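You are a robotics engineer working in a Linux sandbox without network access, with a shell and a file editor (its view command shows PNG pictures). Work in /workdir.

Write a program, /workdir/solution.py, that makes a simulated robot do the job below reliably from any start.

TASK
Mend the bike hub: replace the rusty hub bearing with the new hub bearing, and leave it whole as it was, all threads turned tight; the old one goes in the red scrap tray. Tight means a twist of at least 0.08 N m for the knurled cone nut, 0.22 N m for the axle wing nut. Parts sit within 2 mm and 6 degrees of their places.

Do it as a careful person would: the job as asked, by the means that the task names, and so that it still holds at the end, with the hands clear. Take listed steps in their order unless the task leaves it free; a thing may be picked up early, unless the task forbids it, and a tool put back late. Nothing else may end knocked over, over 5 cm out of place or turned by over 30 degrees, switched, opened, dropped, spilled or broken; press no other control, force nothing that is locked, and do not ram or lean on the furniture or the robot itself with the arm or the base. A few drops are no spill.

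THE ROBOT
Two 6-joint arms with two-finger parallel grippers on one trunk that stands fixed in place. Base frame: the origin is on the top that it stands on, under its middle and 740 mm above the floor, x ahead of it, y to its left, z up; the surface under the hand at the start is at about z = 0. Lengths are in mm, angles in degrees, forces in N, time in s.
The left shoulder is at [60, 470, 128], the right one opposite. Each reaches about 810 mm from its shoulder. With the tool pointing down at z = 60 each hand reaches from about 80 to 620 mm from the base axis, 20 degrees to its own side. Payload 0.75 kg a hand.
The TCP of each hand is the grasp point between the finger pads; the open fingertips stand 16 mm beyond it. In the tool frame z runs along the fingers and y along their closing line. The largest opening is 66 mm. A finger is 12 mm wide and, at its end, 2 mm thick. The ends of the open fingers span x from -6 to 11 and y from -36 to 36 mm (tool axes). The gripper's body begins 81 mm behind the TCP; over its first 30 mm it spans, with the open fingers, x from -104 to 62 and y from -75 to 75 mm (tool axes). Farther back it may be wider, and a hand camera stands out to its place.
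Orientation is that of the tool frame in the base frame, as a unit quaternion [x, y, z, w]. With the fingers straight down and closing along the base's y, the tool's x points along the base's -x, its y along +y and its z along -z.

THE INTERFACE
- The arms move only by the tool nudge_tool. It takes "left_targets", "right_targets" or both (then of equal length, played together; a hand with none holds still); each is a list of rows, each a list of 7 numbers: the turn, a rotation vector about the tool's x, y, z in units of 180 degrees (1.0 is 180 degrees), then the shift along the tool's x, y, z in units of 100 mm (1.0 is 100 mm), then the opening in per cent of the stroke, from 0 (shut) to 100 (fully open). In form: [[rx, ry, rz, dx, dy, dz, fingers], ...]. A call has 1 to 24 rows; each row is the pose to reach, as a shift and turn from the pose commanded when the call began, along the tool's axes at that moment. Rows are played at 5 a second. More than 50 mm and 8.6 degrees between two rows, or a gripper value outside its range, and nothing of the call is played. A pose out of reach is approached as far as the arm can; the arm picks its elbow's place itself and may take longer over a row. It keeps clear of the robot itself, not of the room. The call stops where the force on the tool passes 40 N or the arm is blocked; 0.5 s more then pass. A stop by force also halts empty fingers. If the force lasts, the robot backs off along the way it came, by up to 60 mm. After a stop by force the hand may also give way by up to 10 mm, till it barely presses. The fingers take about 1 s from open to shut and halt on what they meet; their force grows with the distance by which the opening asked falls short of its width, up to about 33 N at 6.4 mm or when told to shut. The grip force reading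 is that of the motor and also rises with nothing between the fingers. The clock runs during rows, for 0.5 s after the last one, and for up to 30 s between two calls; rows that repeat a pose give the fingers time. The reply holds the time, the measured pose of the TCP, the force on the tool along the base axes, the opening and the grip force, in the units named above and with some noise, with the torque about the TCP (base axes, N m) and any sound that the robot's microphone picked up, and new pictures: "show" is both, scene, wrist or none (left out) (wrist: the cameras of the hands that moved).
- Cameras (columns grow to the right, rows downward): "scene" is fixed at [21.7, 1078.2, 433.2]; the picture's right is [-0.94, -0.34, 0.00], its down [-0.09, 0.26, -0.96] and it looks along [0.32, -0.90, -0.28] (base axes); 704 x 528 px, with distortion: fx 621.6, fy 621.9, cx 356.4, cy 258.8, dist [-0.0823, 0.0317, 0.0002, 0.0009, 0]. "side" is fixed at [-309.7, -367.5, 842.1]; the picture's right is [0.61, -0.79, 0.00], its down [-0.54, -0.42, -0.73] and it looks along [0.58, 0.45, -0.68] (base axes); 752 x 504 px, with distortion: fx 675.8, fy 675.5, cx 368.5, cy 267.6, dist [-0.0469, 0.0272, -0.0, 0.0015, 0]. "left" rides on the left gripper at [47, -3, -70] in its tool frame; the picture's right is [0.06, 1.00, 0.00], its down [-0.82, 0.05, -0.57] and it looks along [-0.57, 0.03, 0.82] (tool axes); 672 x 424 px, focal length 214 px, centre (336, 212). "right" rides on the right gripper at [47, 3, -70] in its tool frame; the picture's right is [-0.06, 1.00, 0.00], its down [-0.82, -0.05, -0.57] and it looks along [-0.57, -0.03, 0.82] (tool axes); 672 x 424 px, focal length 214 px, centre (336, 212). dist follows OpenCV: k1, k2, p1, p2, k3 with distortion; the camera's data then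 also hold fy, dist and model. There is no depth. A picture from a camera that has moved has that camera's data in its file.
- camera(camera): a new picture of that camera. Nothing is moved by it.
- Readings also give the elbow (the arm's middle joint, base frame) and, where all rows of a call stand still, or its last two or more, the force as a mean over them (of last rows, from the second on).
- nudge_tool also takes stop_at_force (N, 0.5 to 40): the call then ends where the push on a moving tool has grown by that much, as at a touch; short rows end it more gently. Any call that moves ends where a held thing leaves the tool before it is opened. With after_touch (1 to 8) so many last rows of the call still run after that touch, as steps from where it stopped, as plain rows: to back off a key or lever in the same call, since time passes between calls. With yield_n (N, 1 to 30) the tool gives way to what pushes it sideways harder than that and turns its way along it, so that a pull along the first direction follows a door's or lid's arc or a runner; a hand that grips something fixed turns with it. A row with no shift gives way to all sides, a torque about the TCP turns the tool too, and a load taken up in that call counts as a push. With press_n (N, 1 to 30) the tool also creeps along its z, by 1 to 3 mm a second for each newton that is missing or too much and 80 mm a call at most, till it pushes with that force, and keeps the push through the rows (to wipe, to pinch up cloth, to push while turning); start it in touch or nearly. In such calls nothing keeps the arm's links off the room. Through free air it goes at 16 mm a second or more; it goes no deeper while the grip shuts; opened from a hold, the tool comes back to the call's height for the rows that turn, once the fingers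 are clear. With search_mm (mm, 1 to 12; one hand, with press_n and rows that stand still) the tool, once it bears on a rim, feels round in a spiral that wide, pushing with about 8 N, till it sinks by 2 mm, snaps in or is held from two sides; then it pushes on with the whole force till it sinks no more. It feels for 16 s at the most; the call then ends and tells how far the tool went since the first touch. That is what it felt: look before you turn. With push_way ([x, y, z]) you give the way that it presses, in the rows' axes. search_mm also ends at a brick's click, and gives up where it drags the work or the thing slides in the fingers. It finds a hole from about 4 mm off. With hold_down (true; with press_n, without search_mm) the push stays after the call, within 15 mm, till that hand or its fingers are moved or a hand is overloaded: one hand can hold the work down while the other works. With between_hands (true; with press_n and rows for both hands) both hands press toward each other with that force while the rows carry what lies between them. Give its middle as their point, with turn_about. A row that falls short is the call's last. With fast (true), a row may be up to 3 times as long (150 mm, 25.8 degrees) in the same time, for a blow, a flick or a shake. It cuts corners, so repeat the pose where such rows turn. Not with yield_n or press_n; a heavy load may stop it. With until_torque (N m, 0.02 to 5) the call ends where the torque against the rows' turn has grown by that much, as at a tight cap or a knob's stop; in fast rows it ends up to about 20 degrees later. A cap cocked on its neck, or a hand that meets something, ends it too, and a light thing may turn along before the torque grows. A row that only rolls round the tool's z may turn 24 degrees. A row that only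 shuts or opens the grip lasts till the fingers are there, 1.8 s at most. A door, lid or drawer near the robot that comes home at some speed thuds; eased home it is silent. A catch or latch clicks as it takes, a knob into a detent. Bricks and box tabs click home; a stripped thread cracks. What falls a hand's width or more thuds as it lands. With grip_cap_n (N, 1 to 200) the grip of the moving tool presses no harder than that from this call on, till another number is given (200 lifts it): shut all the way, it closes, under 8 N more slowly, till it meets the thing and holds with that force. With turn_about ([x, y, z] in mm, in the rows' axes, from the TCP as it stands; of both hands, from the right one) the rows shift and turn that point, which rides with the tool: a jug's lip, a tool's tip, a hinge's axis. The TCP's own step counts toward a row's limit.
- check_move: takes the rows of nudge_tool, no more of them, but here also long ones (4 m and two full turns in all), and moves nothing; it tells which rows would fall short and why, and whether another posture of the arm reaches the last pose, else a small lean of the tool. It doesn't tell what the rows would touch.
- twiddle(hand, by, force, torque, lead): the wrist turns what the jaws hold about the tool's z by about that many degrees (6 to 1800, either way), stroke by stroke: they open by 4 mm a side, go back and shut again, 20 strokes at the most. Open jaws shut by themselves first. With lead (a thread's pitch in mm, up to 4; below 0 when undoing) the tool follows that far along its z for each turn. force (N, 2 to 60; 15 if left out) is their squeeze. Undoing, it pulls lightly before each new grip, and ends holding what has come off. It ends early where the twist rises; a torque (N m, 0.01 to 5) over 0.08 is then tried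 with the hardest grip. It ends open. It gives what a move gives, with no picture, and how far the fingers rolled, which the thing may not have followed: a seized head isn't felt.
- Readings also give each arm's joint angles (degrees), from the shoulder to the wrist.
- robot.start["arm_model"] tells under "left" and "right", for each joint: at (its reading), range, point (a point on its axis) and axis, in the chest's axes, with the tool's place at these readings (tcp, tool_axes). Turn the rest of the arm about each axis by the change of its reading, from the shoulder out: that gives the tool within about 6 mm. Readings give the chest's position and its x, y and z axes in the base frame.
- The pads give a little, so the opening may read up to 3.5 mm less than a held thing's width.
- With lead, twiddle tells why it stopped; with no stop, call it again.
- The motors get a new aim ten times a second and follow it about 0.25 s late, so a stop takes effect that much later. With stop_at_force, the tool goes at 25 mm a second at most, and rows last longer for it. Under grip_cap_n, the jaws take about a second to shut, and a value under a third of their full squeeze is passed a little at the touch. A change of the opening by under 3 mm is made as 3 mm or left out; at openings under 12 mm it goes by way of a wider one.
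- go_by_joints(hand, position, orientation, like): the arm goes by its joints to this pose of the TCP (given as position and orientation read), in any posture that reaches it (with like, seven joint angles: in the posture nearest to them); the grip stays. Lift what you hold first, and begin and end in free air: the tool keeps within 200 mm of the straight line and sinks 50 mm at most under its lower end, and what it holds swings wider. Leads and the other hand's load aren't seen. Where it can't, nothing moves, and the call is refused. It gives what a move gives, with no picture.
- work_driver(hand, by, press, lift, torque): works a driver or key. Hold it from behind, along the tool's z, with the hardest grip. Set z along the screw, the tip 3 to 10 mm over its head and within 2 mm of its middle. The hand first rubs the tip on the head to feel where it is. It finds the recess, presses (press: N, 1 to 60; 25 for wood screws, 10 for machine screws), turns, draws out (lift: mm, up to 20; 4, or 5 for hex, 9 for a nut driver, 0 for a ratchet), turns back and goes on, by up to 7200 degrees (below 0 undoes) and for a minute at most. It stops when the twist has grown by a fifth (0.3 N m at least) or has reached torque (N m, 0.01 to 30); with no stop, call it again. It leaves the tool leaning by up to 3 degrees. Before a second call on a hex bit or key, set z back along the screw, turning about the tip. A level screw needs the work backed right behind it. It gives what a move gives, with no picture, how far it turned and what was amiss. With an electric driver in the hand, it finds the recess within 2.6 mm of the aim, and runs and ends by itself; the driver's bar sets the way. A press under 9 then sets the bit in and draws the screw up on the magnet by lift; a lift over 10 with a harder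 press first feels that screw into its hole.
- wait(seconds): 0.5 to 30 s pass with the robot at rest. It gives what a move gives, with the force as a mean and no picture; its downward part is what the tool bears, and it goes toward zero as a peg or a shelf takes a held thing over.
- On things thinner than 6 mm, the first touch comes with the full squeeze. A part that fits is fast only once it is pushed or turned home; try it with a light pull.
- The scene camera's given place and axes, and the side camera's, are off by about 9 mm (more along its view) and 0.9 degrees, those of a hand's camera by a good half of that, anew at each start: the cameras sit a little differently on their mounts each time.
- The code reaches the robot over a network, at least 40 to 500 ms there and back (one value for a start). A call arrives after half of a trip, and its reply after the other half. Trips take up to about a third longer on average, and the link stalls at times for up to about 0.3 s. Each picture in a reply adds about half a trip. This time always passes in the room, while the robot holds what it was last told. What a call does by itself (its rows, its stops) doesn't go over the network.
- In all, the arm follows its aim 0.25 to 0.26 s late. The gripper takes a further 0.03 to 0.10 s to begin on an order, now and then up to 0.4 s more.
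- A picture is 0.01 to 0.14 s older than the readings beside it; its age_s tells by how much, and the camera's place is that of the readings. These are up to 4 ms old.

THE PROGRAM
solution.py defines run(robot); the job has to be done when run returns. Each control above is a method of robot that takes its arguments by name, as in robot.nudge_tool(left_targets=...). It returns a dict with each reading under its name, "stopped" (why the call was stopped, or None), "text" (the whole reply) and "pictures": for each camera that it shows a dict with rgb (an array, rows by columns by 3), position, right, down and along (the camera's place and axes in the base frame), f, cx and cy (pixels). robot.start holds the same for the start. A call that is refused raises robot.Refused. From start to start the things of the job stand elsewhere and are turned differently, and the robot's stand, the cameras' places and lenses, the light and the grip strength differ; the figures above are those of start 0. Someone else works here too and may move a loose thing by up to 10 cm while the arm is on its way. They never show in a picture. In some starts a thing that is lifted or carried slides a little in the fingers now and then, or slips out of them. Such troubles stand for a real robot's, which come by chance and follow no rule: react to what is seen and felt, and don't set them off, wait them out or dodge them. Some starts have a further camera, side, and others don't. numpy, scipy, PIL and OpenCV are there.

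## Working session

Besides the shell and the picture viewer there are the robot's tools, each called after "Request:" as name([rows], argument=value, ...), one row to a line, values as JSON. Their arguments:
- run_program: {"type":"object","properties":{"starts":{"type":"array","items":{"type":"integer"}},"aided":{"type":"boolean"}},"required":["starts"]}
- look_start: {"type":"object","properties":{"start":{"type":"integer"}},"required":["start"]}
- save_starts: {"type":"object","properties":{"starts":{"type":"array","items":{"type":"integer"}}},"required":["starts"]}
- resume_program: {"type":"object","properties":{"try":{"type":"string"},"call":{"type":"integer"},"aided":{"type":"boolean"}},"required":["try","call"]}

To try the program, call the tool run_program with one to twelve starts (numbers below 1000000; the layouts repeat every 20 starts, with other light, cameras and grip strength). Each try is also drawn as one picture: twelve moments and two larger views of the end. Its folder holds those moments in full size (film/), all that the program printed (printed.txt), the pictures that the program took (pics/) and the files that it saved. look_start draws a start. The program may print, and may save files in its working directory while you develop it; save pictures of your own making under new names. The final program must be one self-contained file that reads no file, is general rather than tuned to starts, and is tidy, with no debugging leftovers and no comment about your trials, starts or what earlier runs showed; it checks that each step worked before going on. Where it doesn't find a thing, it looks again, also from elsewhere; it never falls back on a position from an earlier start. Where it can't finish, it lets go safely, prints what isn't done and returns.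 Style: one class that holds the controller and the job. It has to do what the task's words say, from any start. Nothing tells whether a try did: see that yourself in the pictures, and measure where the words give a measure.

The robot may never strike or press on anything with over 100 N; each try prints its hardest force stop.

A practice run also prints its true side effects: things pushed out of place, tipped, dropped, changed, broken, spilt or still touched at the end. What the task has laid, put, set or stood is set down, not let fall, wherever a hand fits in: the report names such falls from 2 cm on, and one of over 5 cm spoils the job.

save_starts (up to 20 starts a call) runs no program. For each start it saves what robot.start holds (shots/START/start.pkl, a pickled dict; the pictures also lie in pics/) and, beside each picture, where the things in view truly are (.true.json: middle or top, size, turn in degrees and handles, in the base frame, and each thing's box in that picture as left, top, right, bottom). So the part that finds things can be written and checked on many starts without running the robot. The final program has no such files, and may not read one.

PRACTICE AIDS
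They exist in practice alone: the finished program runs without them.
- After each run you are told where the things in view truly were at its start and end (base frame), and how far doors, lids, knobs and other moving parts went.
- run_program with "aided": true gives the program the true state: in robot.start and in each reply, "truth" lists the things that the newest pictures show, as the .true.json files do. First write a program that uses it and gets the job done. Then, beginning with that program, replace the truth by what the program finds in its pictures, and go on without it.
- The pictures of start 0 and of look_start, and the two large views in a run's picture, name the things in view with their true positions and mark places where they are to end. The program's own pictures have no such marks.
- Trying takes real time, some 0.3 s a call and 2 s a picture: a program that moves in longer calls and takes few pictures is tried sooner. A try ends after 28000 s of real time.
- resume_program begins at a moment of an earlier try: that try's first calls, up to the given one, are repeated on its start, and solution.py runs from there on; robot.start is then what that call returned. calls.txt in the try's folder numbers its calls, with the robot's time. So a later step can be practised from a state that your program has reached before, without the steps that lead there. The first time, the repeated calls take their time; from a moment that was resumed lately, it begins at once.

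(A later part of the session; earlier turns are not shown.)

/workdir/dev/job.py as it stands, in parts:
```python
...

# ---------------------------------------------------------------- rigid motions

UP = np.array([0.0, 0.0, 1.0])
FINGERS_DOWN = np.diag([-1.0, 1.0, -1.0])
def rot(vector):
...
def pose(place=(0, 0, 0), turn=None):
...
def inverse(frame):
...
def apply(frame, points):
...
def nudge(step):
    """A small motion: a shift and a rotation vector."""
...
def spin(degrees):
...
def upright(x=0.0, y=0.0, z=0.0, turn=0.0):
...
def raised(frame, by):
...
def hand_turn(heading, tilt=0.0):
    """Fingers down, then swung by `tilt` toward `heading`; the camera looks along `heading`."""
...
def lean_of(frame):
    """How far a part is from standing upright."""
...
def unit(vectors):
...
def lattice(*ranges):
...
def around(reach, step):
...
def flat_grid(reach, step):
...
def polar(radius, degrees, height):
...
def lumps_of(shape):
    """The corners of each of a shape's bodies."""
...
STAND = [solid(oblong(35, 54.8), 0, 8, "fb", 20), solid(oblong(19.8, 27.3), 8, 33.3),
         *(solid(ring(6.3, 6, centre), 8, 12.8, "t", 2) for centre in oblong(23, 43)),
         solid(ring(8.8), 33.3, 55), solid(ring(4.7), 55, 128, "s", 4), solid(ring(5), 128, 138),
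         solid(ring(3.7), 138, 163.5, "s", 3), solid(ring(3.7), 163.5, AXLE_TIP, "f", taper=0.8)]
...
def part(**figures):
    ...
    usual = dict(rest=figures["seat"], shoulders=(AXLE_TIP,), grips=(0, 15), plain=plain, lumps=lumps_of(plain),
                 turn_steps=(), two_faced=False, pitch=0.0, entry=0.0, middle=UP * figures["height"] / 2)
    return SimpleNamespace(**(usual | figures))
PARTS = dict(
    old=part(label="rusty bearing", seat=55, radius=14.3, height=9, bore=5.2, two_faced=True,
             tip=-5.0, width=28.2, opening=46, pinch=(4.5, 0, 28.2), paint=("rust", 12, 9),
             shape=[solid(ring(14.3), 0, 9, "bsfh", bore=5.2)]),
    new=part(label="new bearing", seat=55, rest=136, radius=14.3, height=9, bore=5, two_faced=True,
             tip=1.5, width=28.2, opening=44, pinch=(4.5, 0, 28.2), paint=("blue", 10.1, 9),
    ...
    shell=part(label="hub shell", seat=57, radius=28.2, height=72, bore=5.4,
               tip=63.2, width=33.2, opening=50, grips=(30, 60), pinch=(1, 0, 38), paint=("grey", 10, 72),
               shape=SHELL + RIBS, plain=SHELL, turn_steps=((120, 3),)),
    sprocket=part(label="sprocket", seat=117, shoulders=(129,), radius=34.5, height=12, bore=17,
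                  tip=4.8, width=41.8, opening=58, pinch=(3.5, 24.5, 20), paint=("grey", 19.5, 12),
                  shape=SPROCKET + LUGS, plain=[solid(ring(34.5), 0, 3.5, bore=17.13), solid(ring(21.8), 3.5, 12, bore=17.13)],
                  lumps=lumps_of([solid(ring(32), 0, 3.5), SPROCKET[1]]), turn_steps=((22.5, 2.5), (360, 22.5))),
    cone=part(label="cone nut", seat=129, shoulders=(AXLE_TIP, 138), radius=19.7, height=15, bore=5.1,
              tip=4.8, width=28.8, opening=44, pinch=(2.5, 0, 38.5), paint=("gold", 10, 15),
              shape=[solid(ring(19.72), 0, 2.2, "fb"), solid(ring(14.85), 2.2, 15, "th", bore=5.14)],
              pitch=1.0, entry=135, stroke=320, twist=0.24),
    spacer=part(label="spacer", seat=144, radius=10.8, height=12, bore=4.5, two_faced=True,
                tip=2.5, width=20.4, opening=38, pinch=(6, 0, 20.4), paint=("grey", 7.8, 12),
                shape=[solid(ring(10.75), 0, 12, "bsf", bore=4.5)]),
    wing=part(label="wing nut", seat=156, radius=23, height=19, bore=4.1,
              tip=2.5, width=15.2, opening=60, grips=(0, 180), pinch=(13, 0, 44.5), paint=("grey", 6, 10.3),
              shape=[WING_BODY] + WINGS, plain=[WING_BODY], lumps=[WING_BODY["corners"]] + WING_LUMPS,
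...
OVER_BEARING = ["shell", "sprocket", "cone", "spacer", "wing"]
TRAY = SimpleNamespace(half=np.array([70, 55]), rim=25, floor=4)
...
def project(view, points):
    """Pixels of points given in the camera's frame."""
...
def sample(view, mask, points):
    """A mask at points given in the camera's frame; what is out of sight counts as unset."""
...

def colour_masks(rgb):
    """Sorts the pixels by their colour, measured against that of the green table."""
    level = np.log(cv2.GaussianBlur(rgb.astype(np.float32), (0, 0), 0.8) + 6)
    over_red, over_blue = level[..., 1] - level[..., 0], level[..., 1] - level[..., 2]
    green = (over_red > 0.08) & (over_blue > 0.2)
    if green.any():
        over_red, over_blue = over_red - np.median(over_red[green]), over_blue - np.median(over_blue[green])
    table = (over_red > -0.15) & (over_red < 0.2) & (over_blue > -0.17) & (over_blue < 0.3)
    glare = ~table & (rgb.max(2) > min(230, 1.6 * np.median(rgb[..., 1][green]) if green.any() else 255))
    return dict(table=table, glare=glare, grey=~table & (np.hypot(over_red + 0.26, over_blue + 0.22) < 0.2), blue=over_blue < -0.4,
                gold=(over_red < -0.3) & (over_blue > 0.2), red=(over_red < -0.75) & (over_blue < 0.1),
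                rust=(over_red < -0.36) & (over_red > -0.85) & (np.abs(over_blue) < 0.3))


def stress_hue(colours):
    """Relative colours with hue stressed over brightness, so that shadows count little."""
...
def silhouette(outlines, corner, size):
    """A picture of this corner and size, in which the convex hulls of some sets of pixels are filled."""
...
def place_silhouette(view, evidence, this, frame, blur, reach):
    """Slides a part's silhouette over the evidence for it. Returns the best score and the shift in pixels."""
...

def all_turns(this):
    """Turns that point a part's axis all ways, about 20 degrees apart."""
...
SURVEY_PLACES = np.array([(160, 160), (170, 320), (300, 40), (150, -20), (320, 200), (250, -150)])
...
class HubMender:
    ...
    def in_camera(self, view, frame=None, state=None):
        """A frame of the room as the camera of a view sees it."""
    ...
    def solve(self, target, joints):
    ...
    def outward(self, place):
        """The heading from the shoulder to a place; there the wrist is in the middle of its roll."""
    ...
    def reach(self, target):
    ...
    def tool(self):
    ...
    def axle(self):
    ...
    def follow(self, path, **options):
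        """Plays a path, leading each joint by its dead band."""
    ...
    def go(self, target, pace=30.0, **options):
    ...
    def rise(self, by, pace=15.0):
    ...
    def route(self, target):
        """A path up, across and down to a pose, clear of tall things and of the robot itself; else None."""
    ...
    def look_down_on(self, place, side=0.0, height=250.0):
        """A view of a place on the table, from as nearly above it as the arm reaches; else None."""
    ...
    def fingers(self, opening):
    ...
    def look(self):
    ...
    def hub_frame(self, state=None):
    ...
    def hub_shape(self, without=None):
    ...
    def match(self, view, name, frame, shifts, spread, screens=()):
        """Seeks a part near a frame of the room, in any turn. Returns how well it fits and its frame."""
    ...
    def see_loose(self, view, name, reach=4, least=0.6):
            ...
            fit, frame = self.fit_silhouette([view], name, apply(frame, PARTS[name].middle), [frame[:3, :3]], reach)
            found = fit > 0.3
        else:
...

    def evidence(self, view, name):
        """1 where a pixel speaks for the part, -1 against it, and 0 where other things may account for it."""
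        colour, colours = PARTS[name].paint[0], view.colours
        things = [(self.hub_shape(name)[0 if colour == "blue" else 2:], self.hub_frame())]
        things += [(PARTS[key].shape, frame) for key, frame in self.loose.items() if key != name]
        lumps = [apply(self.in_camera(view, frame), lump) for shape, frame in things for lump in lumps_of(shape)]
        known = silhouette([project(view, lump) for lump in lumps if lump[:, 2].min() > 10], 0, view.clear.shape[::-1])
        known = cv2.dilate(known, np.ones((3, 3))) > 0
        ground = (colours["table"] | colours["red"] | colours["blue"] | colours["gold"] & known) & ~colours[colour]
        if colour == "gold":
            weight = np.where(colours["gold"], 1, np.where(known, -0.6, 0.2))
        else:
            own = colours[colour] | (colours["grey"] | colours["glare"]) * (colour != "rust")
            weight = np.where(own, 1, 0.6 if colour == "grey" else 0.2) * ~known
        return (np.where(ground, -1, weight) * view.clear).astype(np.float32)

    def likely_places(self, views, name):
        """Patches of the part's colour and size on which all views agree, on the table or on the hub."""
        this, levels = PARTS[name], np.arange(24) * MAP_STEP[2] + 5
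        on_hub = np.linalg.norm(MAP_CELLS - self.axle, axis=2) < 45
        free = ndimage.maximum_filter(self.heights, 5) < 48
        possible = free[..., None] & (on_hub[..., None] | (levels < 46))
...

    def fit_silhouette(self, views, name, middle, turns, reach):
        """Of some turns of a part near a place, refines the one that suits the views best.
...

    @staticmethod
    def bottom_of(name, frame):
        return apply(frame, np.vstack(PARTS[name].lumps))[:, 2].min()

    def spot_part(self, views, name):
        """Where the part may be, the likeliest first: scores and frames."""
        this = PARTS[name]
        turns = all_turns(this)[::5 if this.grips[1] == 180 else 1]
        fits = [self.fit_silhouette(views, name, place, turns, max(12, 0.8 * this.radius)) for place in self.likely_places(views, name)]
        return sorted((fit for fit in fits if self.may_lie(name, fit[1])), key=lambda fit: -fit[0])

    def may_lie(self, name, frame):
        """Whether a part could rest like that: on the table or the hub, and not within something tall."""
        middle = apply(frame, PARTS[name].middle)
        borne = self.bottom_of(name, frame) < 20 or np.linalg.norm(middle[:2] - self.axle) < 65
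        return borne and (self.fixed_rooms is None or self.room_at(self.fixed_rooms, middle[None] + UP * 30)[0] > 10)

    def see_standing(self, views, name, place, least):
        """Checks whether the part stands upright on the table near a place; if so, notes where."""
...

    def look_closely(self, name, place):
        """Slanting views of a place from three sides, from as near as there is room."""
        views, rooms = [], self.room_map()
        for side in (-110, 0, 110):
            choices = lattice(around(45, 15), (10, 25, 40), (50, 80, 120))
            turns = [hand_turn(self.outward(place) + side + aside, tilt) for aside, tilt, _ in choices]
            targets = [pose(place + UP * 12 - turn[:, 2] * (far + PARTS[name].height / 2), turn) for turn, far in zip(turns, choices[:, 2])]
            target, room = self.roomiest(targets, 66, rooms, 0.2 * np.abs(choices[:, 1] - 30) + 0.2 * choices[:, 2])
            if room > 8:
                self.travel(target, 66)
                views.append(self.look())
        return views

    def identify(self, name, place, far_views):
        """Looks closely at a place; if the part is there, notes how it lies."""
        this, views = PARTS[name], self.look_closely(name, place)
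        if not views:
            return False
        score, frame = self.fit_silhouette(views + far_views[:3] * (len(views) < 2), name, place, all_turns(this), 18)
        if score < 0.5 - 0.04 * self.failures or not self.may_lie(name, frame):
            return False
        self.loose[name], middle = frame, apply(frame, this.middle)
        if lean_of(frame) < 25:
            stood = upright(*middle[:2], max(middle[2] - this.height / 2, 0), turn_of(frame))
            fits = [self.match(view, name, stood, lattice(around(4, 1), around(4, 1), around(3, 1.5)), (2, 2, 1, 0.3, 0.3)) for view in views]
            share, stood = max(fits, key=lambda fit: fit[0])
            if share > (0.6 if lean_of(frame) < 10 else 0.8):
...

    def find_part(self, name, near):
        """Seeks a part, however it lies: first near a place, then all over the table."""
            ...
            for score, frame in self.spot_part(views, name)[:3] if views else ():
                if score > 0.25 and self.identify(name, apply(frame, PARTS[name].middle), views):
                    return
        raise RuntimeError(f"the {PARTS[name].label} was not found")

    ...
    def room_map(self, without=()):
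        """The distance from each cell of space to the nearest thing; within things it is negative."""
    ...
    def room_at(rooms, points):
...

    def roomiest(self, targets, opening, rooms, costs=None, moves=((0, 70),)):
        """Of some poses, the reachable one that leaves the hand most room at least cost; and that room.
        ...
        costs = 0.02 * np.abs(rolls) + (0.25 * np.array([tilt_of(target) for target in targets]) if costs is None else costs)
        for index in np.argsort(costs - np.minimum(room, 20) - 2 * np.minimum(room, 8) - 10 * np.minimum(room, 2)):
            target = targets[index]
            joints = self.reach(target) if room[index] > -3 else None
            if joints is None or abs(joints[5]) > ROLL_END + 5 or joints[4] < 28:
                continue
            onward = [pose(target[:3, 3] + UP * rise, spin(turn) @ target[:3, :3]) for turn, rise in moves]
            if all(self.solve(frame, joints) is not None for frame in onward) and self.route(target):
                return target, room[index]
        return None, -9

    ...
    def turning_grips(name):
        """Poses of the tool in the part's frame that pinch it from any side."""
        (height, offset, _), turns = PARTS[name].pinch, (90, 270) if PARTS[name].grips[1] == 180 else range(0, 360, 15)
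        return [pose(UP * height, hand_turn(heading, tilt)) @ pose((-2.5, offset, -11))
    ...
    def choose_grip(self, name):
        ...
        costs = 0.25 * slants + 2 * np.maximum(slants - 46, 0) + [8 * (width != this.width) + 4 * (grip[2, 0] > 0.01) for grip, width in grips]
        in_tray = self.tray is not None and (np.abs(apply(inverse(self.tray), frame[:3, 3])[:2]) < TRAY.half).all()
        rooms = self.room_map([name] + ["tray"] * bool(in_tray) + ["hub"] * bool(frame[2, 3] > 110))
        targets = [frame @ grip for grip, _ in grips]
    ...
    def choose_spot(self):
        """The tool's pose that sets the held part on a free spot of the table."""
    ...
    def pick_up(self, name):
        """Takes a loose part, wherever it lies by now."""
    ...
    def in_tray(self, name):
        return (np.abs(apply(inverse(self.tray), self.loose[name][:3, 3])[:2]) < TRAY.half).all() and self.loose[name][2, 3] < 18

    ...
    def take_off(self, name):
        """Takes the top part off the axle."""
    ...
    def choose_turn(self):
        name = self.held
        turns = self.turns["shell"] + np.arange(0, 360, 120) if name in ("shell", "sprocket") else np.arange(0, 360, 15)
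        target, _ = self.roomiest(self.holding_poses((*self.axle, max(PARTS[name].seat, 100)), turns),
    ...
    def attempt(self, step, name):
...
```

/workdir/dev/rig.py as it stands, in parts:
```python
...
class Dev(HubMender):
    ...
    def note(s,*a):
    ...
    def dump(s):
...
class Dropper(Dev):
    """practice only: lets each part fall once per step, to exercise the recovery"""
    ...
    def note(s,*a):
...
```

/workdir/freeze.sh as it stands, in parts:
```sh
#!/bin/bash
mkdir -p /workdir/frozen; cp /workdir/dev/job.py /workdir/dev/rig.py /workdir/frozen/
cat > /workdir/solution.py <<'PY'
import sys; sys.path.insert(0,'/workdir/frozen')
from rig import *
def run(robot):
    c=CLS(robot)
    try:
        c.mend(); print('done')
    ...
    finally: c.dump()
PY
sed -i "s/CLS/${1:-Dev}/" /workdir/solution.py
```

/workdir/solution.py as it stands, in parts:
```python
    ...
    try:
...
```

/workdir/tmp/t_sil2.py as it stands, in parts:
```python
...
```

View /workdir/tmp/a.png

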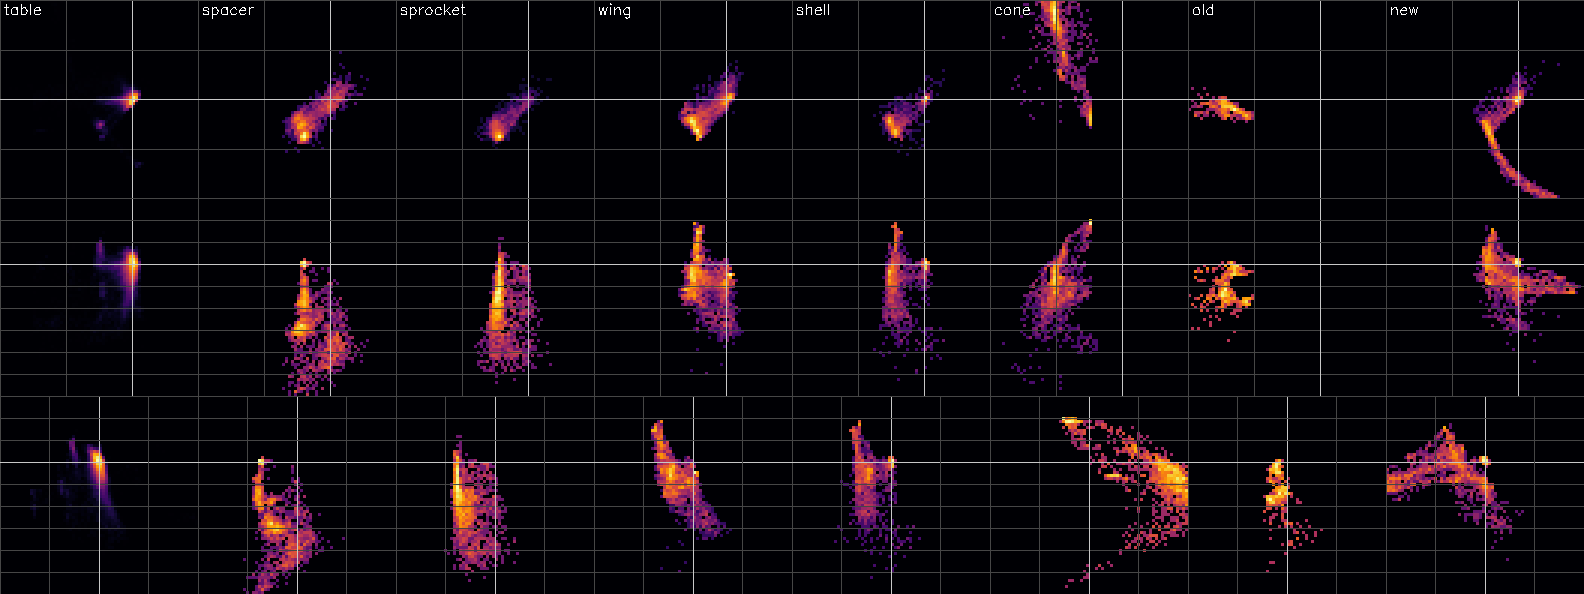

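```bash
cd /workdir; cat > tmp/e5.py <<'EOF'
import sys; sys.path.insert(0,'/workdir/tmp')
from ed import Ed
with Ed() as e:
    e.between('def colour_masks(rgb):','def stress_hue','''def colour_masks(rgb):
    """Sorts the pixels by their colour, measured against that of the green table; "light" is their log brightness."""
    level = np.log(cv2.GaussianBlur(rgb.astype(np.float32), (0, 0), 0.8) + 6)
    measures = np.dstack([level[..., 1] - level[..., 0], level[..., 1] - level[..., 2], level[..., 1]])
    green = (measures[..., 0] > 0.08) & (measures[..., 1] > 0.2)
    over_red, over_blue, light = np.moveaxis(measures - (np.median(measures[green], 0) if green.any() else 0), -1, 0)
    table = (over_red > -0.15) & (over_red < 0.2) & (over_blue > -0.17) & (over_blue < 0.3) & (rgb.min(2) < 215)
    return dict(table=table, light=light, glare=~table & ((rgb.max(2) > 230) | (light > 0.45)),
                worn=(over_red > -0.4) & (over_red < 0) & (np.abs(over_blue - 0.05) < 0.17) & (np.abs(light) < 0.4),
                grey=~table & (np.hypot(over_red + 0.26, over_blue + 0.22) < 0.2), blue=over_blue < -0.44,
                gold=(over_red < -0.3) & (over_blue > 0.2), red=(over_red < -0.75) & (over_blue < 0.1),
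                rust=(over_red < -0.36) & (over_red > -0.85) & (np.abs(over_blue) < 0.3))


''')
    e.between('def all_turns(this):','# ------------------------------------------------------------'[:30],'''def turns_at(this, leans, step=20):
    """Turns in which a part leans by these angles, all ways round, about `step` degrees apart."""
    return [spin(heading) @ rot([np.radians(lean), 0, 0]) for lean in leans
            for heading in np.linspace(0, 360, int(360 / step * max(np.sin(np.radians(lean)), this.winged)) + 1, endpoint=False)]


def all_turns(this):
    """Turns that point a part's axis all ways."""
    if this.winged:
        return [turn @ rot([0, np.radians(tip), 0]) for turn in turns_at(this, range(0, 181, 30), 30) for tip in (0, -30, 30)]
    return turns_at(this, range(0, 91 if this.two_faced else 181, 18))


''')
    e.rep('''                 turn_steps=(), two_faced=False, pitch=0.0''','''                 turn_steps=(), leans=(0, 90), two_faced=False, winged=False, dark=False, pitch=0.0''')
    e.rep('''grips=(30, 60), pinch=(1, 0, 38), paint''','''grips=(30, 60), pinch=(1, 0, 40), leans=(0, 90, 180), paint''')
    e.rep('''radius=34.5, height=12, bore=17,\n''','''radius=34.5, height=12, bore=17, leans=(0, 180), dark=True,\n''')
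    e.rep('''radius=19.7, height=15, bore=5.1,\n''','''radius=19.7, height=15, bore=5.1, leans=(0, 111, 180),\n''')
    e.rep('''bore=4.5, two_faced=True,\n''','''bore=4.5, two_faced=True, dark=True,\n''')
    e.rep('''radius=23, height=19, bore=4.1,\n''','''radius=23, height=19, bore=4.1, leans=(0, 98, 180), winged=True,\n''')
    e.rep('''turns = self.turns["shell"] + np.arange''','''turns = self.turns["shell"] + np.arange''')
    e.rep('''(90, 270) if PARTS[name].grips[1] == 180 else''','''(90, 270) if PARTS[name].winged else''')
    e.between('    def evidence(self, view, name):','    def likely_places','''    def evidence(self, view, name):
        """1 where a pixel speaks for the part, -1 against it, and 0 where other things may account for it."""
        this, colours = PARTS[name], view.colours
        colour = this.paint[0]
        things = [(self.hub_shape(name)[0 if colour == "blue" else 2:], self.hub_frame())]
        things += [(PARTS[key].shape, frame) for key, frame in self.loose.items() if key != name]
        lumps = [apply(self.in_camera(view, frame), lump) for shape, frame in things for lump in lumps_of(shape)]
        known = silhouette([project(view, lump) for lump in lumps if lump[:, 2].min() > 10], 0, view.clear.shape[::-1])
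        known = cv2.dilate(known, np.ones((3, 3))) > 0
        own = colours[colour] | (colours["grey"] | colours["glare"]) * (colour != "rust")
        weight = np.where(own, 1, 0.6 if colour == "grey" else 0.2)
        weight = np.where(colours["table"] | colours["worn"], np.interp(colours["light"], (-1.5, -1, -0.3), (1, 0, -1)), weight)
        weight = np.where(known, np.interp(colours["light"], (-0.9, 0), (0.5, -0.5)) * this.dark, weight)
        for other in ("red", "blue", "gold"):
            if other != colour:
                weight[colours[other] & (colours["light"] > -1.2) & (known | (other != "gold"))] = -1
        if colour == "gold":
            weight = np.where(colours["gold"], 1, np.where(known, -0.6, np.minimum(weight, 0.2)))
        return (weight * view.clear).astype(np.float32)

''')
    e.between('    def fit_silhouette(self','    @staticmethod\n    def bottom_of','''    def fit_silhouette(self, views, name, middle, turns, reach, axes=()):
        """Of some turns of a part near a place, refines the one that suits the views best about some axes.

        Returns its score and its frame. Each view may shift the silhouette; the rays through it give the place.
        """
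        this = PARTS[name]
        seen = [(view, self.evidence(view, name), self.in_camera(view)) for view in views]

        def best_of(turns, middle, blur, reach):
            fits = [[place_silhouette(view, evidence, this, camera @ pose(middle - turn @ this.middle, turn), blur, reach)
                     for view, evidence, camera in seen] for turn in turns]
            in_sight = sum(sample(view, view.clear, apply(camera, middle)) for view, _, camera in seen)
            scores = [sum(score for score, _ in fit) / max(in_sight, min(len(views), 2)) for fit in fits]
            best, normal, move = np.argmax(scores), np.diag([0.01, 0.01, 100 if len(views) == 1 else 0.01]), np.zeros(3)
            for (score, shift), (view, _, camera) in zip(fits[best], seen):
                ray = unit(camera[:3, :3].T @ [*((project(view, apply(camera, middle)) + shift - view.centre) / view.f), 1])
                across = (np.eye(3) - np.outer(ray, ray)) * max(score, 0) ** 2
                normal, move = normal + across, move + across @ (inverse(camera)[:3, 3] - middle)
            return scores[best], turns[best], middle + np.linalg.solve(normal, move)

        _, turn, middle = best_of(turns, middle, 3, reach)
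        for step in (10, 10, 5, 2.5) if len(axes) else (0,):
            tips = [np.zeros(3)] + [np.radians(step) * way * axis for axis in axes for way in (-1, 1)]
            score, turn, middle = best_of([rot(tip) @ turn for tip in tips], middle, 2, 5)
        frame = pose(middle - turn @ this.middle, turn)
        if this.two_faced and frame[2, 2] < -0.01:
            frame = frame @ pose(2 * this.middle, FINGERS_DOWN)
        return score, frame

    def lay_out(self, views, name, place, reach):
        """How the part may lie at a place: a score and a frame for each way, the best first.

        On the table it lies in one of a few ways and at a known height; any other way has to fit clearly better.
        """
        this, fits = PARTS[name], []
        for lean in this.leans + (None,):
            turns, axes = (all_turns(this), np.eye(3)) if lean is None else (turns_at(this, [lean]), [UP] * (lean % 180 or this.winged)) 
            score, frame = self.fit_silhouette(views, name, place, turns, reach, axes[:3 if lean is None else 1])
            middle, bottom = apply(frame, this.middle), self.bottom_of(name, frame)
            floor = self.floor_at(middle)
            if np.linalg.norm(middle[:2] - self.axle) < 45 and bottom > 20:
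                floor = bottom
            score -= 0.012 * np.clip(abs(bottom - floor) - 2, 0, 20) + (0.08 if floor < 20 else 0.02) * (lean is None)
            fits.append((score, raised(frame, floor - bottom)))
        self.note("lay", name, middle, np.array([fit[0] for fit in fits]), lean_of(frame), bottom)
        return sorted(fits, key=lambda fit: -fit[0])

    def floor_at(self, place):
        """The height of what a thing lies on there: the stand's plate, the tray or the table."""
        if (np.abs(apply(inverse(self.hub_frame()), place)[:2]) < STAND[0]["outline"][0]).all():
            return STAND[0]["high"]
        return TRAY.floor * self.over_tray(place)

    def over_tray(self, place):
        return self.tray is not None and (np.abs(apply(inverse(self.tray), place)[:2]) < TRAY.half).all()

''')
    e.between('    def spot_part(self, views, name):','    def see_standing','''    def spot_part(self, views, name):
        """Where the part may be, the likeliest first: scores and frames."""
        this = PARTS[name]
        fits = [self.lay_out(views, name, place, max(12, 0.8 * this.radius))[0] for place in self.likely_places(views, name)]
        return sorted((fit for fit in fits if self.is_free(apply(fit[1], this.middle))), key=lambda fit: -fit[0])

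    def is_free(self, place):
        """Whether no tall thing stands at a place."""
        return self.fixed_rooms is None or self.room_at(self.fixed_rooms, place[None] + UP * 30)[0] > 10

''')
    e.between('    def look_closely(self','    def find_part','''    def look_closely(self, name, place):
        """Slanting views of a place from three sides, from as near as there is room."""
        views, rooms = [], self.room_map()
        for side in (-110, 0, 110):
            choices = lattice(around(45, 15), (0, 15, 30), (50, 80, 120))
            turns = [hand_turn(self.outward(place) + side + aside, tilt) for aside, tilt, _ in choices]
            targets = [pose(place + UP * 12 - turn[:, 2] * (far + PARTS[name].height / 2), turn) for turn, far in zip(turns, choices[:, 2])]
            target, _ = self.roomiest(targets, 66, rooms, np.abs(choices - (0, 15, 0)) @ (0.05, 0.3, 0.2), least=8)
            if target is not None:
                self.travel(target, 66)
                views.append(self.look())
        return views

    def identify(self, views, name, place):
        """How the part lies at a place, by close views of it: a score and a frame."""
        this, fits = PARTS[name], self.lay_out(views, name, place, 18)
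        score, frame = next(fit for fit in fits if lean_of(fit[1]) < 0.1)
        edges = [self.match(view, name, frame, flat_grid(5, 1), (2, 2, 1, 0.3, 0.3)) for view in views]
        share, stood = max(edges, key=lambda fit: fit[0])
        if share > 0.6:
            agreed = [share for share, other in edges if np.linalg.norm((other - stood)[:2, 3]) < 4]
            fits.append((score + 0.5 * max(np.mean(sorted(agreed + [0])[-2:]) - 0.55, 0.01), stood))
        self.note("edges", np.array([share for share, _ in edges]), np.array([other[:2, 3] - stood[:2, 3] for _, other in edges]).ravel())
        return max(fits, key=lambda fit: fit[0])

''')
    e.rep('''                if score > 0.25 and self.identify(name, apply(frame, PARTS[name].middle), views):
                    return
''','''                place = apply(frame, PARTS[name].middle)
                close = self.look_closely(name, place) if score > 0.2 else []
                if close:
                    score, frame = self.identify(close + views[:3] * (len(close) < 2), name, place)
                    self.note("identified", name, apply(frame, PARTS[name].middle), lean_of(frame), score)
                    if score > 0.45 - 0.03 * self.failures and self.is_free(apply(frame, PARTS[name].middle)):
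                        self.loose[name] = frame
                        return
''')
    e.rep('''    def roomiest(self, targets, opening, rooms, costs=None, moves=((0, 70),)):''','''    def roomiest(self, targets, opening, rooms, costs=None, moves=((0, 70),), least=-3):''')
    e.rep('''        for index in np.argsort(costs - np.minimum(room, 20) - 2 * np.minimum(room, 8) - 10 * np.minimum(room, 2)):
            target = targets[index]
            joints = self.reach(target) if room[index] > -3 else None
''','''        patience = 12
        for index in np.argsort(costs - np.minimum(room, 20) - 2 * np.minimum(room, 8) - 10 * np.minimum(room, 2)):
            target = targets[index]
            joints = self.reach(target) if room[index] > least and patience else None
''')
    e.rep('''            if all(self.solve(frame, joints) is not None for frame in onward) and self.route(target):
                return target, room[index]
''','''            if all(self.solve(frame, joints) is not None for frame in onward):
                if self.route(target):
                    return target, room[index]
                patience -= 1
''')
    e.rep('''        in_tray = self.tray is not None and (np.abs(apply(inverse(self.tray), frame[:3, 3])[:2]) < TRAY.half).all()
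        rooms = self.room_map([name] + ["tray"] * bool(in_tray) + ["hub"] * bool(frame[2, 3] > 110))''','''        rooms = self.room_map([name] + ["tray"] * bool(self.over_tray(frame[:3, 3])) + ["hub"] * bool(frame[2, 3] > 110))''')
    e.rep('''        return (np.abs(apply(inverse(self.tray), self.loose[name][:3, 3])[:2]) < TRAY.half).all() and self.loose[name][2, 3] < 18''','''        return self.over_tray(self.loose[name][:3, 3]) and self.loose[name][2, 3] < 22''')
    e.rep('found = fit > 0.3','found = fit > 0.2')
    e.rep('''            turns, axes = (all_turns(this), np.eye(3)) if lean is None else (turns_at(this, [lean]), [UP] * (lean % 180 or this.winged)) 
            score, frame = self.fit_silhouette(views, name, place, turns, reach, axes[:3 if lean is None else 1])
''','''            turns = all_turns(this) if lean is None else turns_at(this, [lean])
            score, frame = self.fit_silhouette(views, name, place, turns, reach, np.eye(3) if lean is None else [UP] * (len(turns) > 1))
''')
EOF
python3 tmp/e5.py; grep -n "^# ---" dev/job.py; cat >> dev/rig.py <<'EOF'
KEY={'old':'rusty','new':'new hub'}
class Collector(Dropper):
    """practice only: drops each part and records views of where it lands"""
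    def true_of(s,name): return [t for t in s.truth if KEY.get(name,name) in t['name']]
    def travel(s,*a,**k): return Dev.travel(s,*a,**k)
    def mend(s):
        s.steps=[]; s.attempt(s.survey,None); off=np.r_[s.axle-s.true_of('sprocket')[0]['centre'][:2],0]; R=[]
        rng=np.random.default_rng([int(abs(s.axle[0])*1000)])
        for name in OVER_BEARING[::-1]+['old','new']:
            s.attempt(lambda n: s.held or (s.take_off(n) if n in s.stack else s.pick_up(n)),name); s.failures=0
            if name!='new' and rng.random()<(0.15 if name in('wing','spacer') else 0.5):
                s.go(pose(polar(rng.uniform(1.5,9),rng.uniform(0,360),-rng.uniform(0,15)))@s.tool)
            else:
                path=s.route(raised(s.choose_spot(),40)); k=int(rng.uniform(0.1,0.6)*len(path))+1; s.aimed=s.joints.copy(); s.follow(path[:k])
                s.go(s.tool@nudge([0,0,0,*rng.uniform(-8,8,2),0]))
            s.truth=[t for t in s.truth if t not in s.true_of(name)]
            near=s.tool[:2,3]; s.fingers(min(s.gap+9,66)); s.held=None; s.rise(30); far=[]
            for place,side in [(near,a) for a in (-110,0,110)]+[(p,0) for p in SURVEY_PLACES]:
                if len(far)>=3 and s.true_of(name): break
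                if s.look_down_on(place,side): far.append(s.robot.n)
            if not s.true_of(name): s.note('LOST',name); continue
            t=s.true_of(name)[0]; place=np.array(t['centre'])+off; k=len(s.views)
            s.look_closely(name,place+rng.normal(0,2,3)); close=[v['n'] for v in s.views[k:]]
            R.append(dict(name=name,far=far,close=close,truth=t,place=place)); pickle.dump(R,open('drops.pkl','wb')); s.note('DROP',name,t['centre'],t.get('tilt'),far,close)
            d=np.linalg.norm(place[:2]-s.axle)
            if d<3 and t.get('tilt',0)<5 or (place[2]>70 and d<60): break
            s.loose[name]=s.identify([s._v[n] for n in close],name,place)[1] if close else upright(*place[:2])
    def last_view(s):
        v=Dropper.last_view(s); s.__dict__.setdefault('_v',{})[getattr(s.robot,'n',0)]=v
        for n in sorted(s._v)[:-6]: del s._v[n]
        return v
    def snapshot(s):
        v=s.__dict__.pop('_v',{}); out=Dev.snapshot(s); s._v=v; return out
EOF
python3 tmp/t_sil2.py; cat > tmp/t_id.py <<'EOF'
import sys; sys.path.insert(0,'/workdir/tmp')
from t_sil import *
T=[]
for run,far,ns,name,p in (('038_start5',[266,268,270],[277,280,283],'spacer',(335,194,6)),('038_start5',[89,91,93],[96,99,101],'wing',(236,325,9)),('038_start0',[112,114,116],[119,121,124],'wing',(292,8,7)),('038_start5',[797,799,801],[792,794],'sprocket',(259,207,130))):
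    c,views=load(run,far,name); c.quiet=True; t=time.time(); fits=c.spot_part(views,name); print(run,'%.1f'%(time.time()-t),[(round(s,2),apply(f,PARTS[name].middle).round().tolist(),round(lean_of(f))) for s,f in fits])
    c,views=load(run,ns,name); s,f=c.identify(views,name,np.array(p,float)); print(s,apply(f,PARTS[name].middle),lean_of(f)); T+=tiles(c,views,name,f,60)
sheet(T,'tmp/a.png',6)
EOF
python3 tmp/t_id.py | grep -v match
```

```text
14:# ---------------------------------------------------------------- rigid motions
108:# ---------------------------------------------------------------- shapes
242:# ---------------------------------------------------------------- the hub
313:# ---------------------------------------------------------------- pictures
465:# ---------------------------------------------------------------- the robot
032_start14 5.5 [(np.float64(0.47), [171.0, 100.0, 6.0], 180), (np.float64(0.13), [59.0, 22.0, 32.0], 92), (np.float64(0.07), [271.0, 93.0, 104.0], 109), (np.float64(0.05), [269.0, -102.0, 35.0], 61), (np.float64(-0.14), [290.0, 123.0, 14.0], 0)]
032_start19 3.8 [(np.float64(0.54), [259.0, 97.0, 165.0], 46), (np.float64(0.11), [302.0, -156.0, 23.0], 43), (np.float64(0.07), [252.0, -45.0, 21.0], 111), (np.float64(-0.03), [347.0, -116.0, 12.0], 180), (np.float64(-0.15), [314.0, -26.0, 17.0], 111)]
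032_start11 6.9 [(np.float64(0.5), [200.0, 306.0, 36.0], 0)]
037_start16 2.4 [(np.float64(0.66), [371.0, 228.0, 4.0], 0), (np.float64(0.16), [118.0, 381.0, 14.0], 90), (np.float64(0.14), [114.0, -31.0, 16.0], 36), (np.float64(-0.01), [299.0, 105.0, 14.0], 90)]
038_start5 2.6 [(np.float64(0.38), [336.0, 197.0, 11.0], 90), (np.float64(0.22), [288.0, 207.0, 113.0], 83), (np.float64(0.2), [270.0, 221.0, 61.0], 90), (np.float64(0.16), [257.0, 232.0, 127.0], 74), (np.float64(0.13), [234.0, 213.0, 89.0], 90), (np.float64(0.09), [259.0, 189.0, 43.0], 90)]
[283] lay spacer [335.9  197.1    3.31] [0.52 0.47 0.43] 10.91 -4.62
[283] edges [0.98 1.   1.  ] [ 0.16  0.43  0.    0.   -0.4  -0.73]
0.7476974685986837 [335.63 196.16   5.38] 0.0
038_start5 5.6 [(np.float64(0.55), [236.0, 326.0, 10.0], 0), (np.float64(0.2), [268.0, 232.0, 16.0], 98), (np.float64(0.1), [264.0, 246.0, 79.0], 98)]
[101] lay wing [237.19 325.8   10.32] [0.4  0.17 0.28 0.32] 0.00 0.82
[101] edges [0.88 0.92 0.99] [-0.67  0.85 -0.27  1.27  0.    0.  ]
0.6008693063396147 [236.92 324.72   9.2 ] 0.0
038_start0 5.3 [(np.float64(0.39), [292.0, 10.0, 9.0], 88), (np.float64(0.09), [283.0, 128.0, 16.0], 98)]
[124] lay wing [291.8    7.58   7.09] [0.2  0.39 0.25 0.33] 90.00 -1.54
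[124] edges [0.33 0.47 0.5 ] [-1.23 -0.26 -3.43 -3.47  0.    0.  ]
0.3929366668065389 [292.08   8.13   7.93] 98.0
038_start5 2.7 [(np.float64(0.24), [259.0, 207.0, 118.0], 142), (np.float64(-0.06), [-35.0, 252.0, 6.0], 0)]
[794] lay sprocket [261.51 211.85 127.5 ] [0.19 0.18 0.29] 33.61 104.80
[794] edges [0.31 0.37] [-7.46  2.9   0.    0.  ]
0.2925368058681488 [261.51 211.85 127.5 ] 33.60765792176107
```

View /workdir/tmp/a.png

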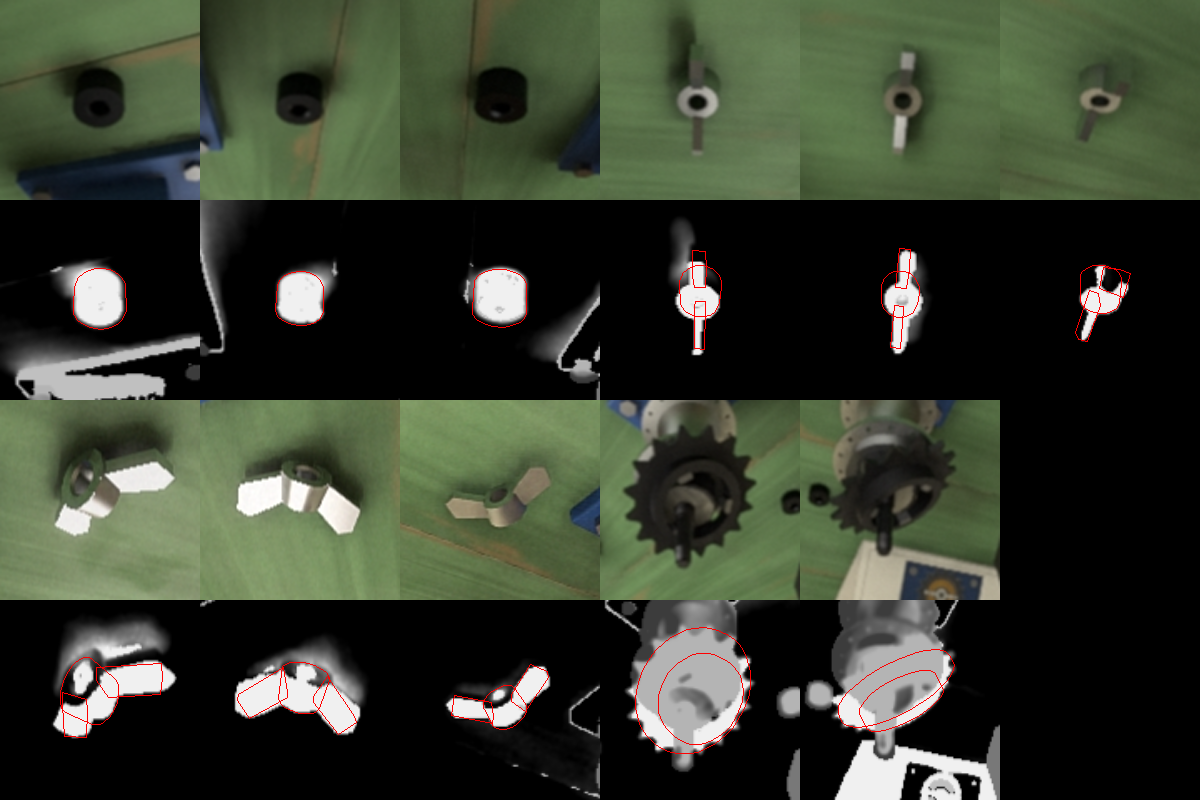

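```bash
cd /workdir; python3 -c "
import sys; sys.path.insert(0,'tmp')
from lay import truth
for k,t in truth(0).items(): print(k,t['size'])"; ./freeze.sh Collector
```

```text
new hub bearing [29.0, 29.0, 9.0]
flanged hub shell [54.0, 54.0, 72.0]
three-lug sprocket [69.0, 69.0, 12.0]
axle spacer [21.0, 21.0, 12.0]
knurled cone nut [39.0, 39.0, 15.0]
axle wing nut [46.0, 17.0, 19.0]
scrap [134.0, 104.0]
red scrap tray [140.0, 110.0, 25.0]
bike hub leaflet [420.0, 193.0, 265.0]
```

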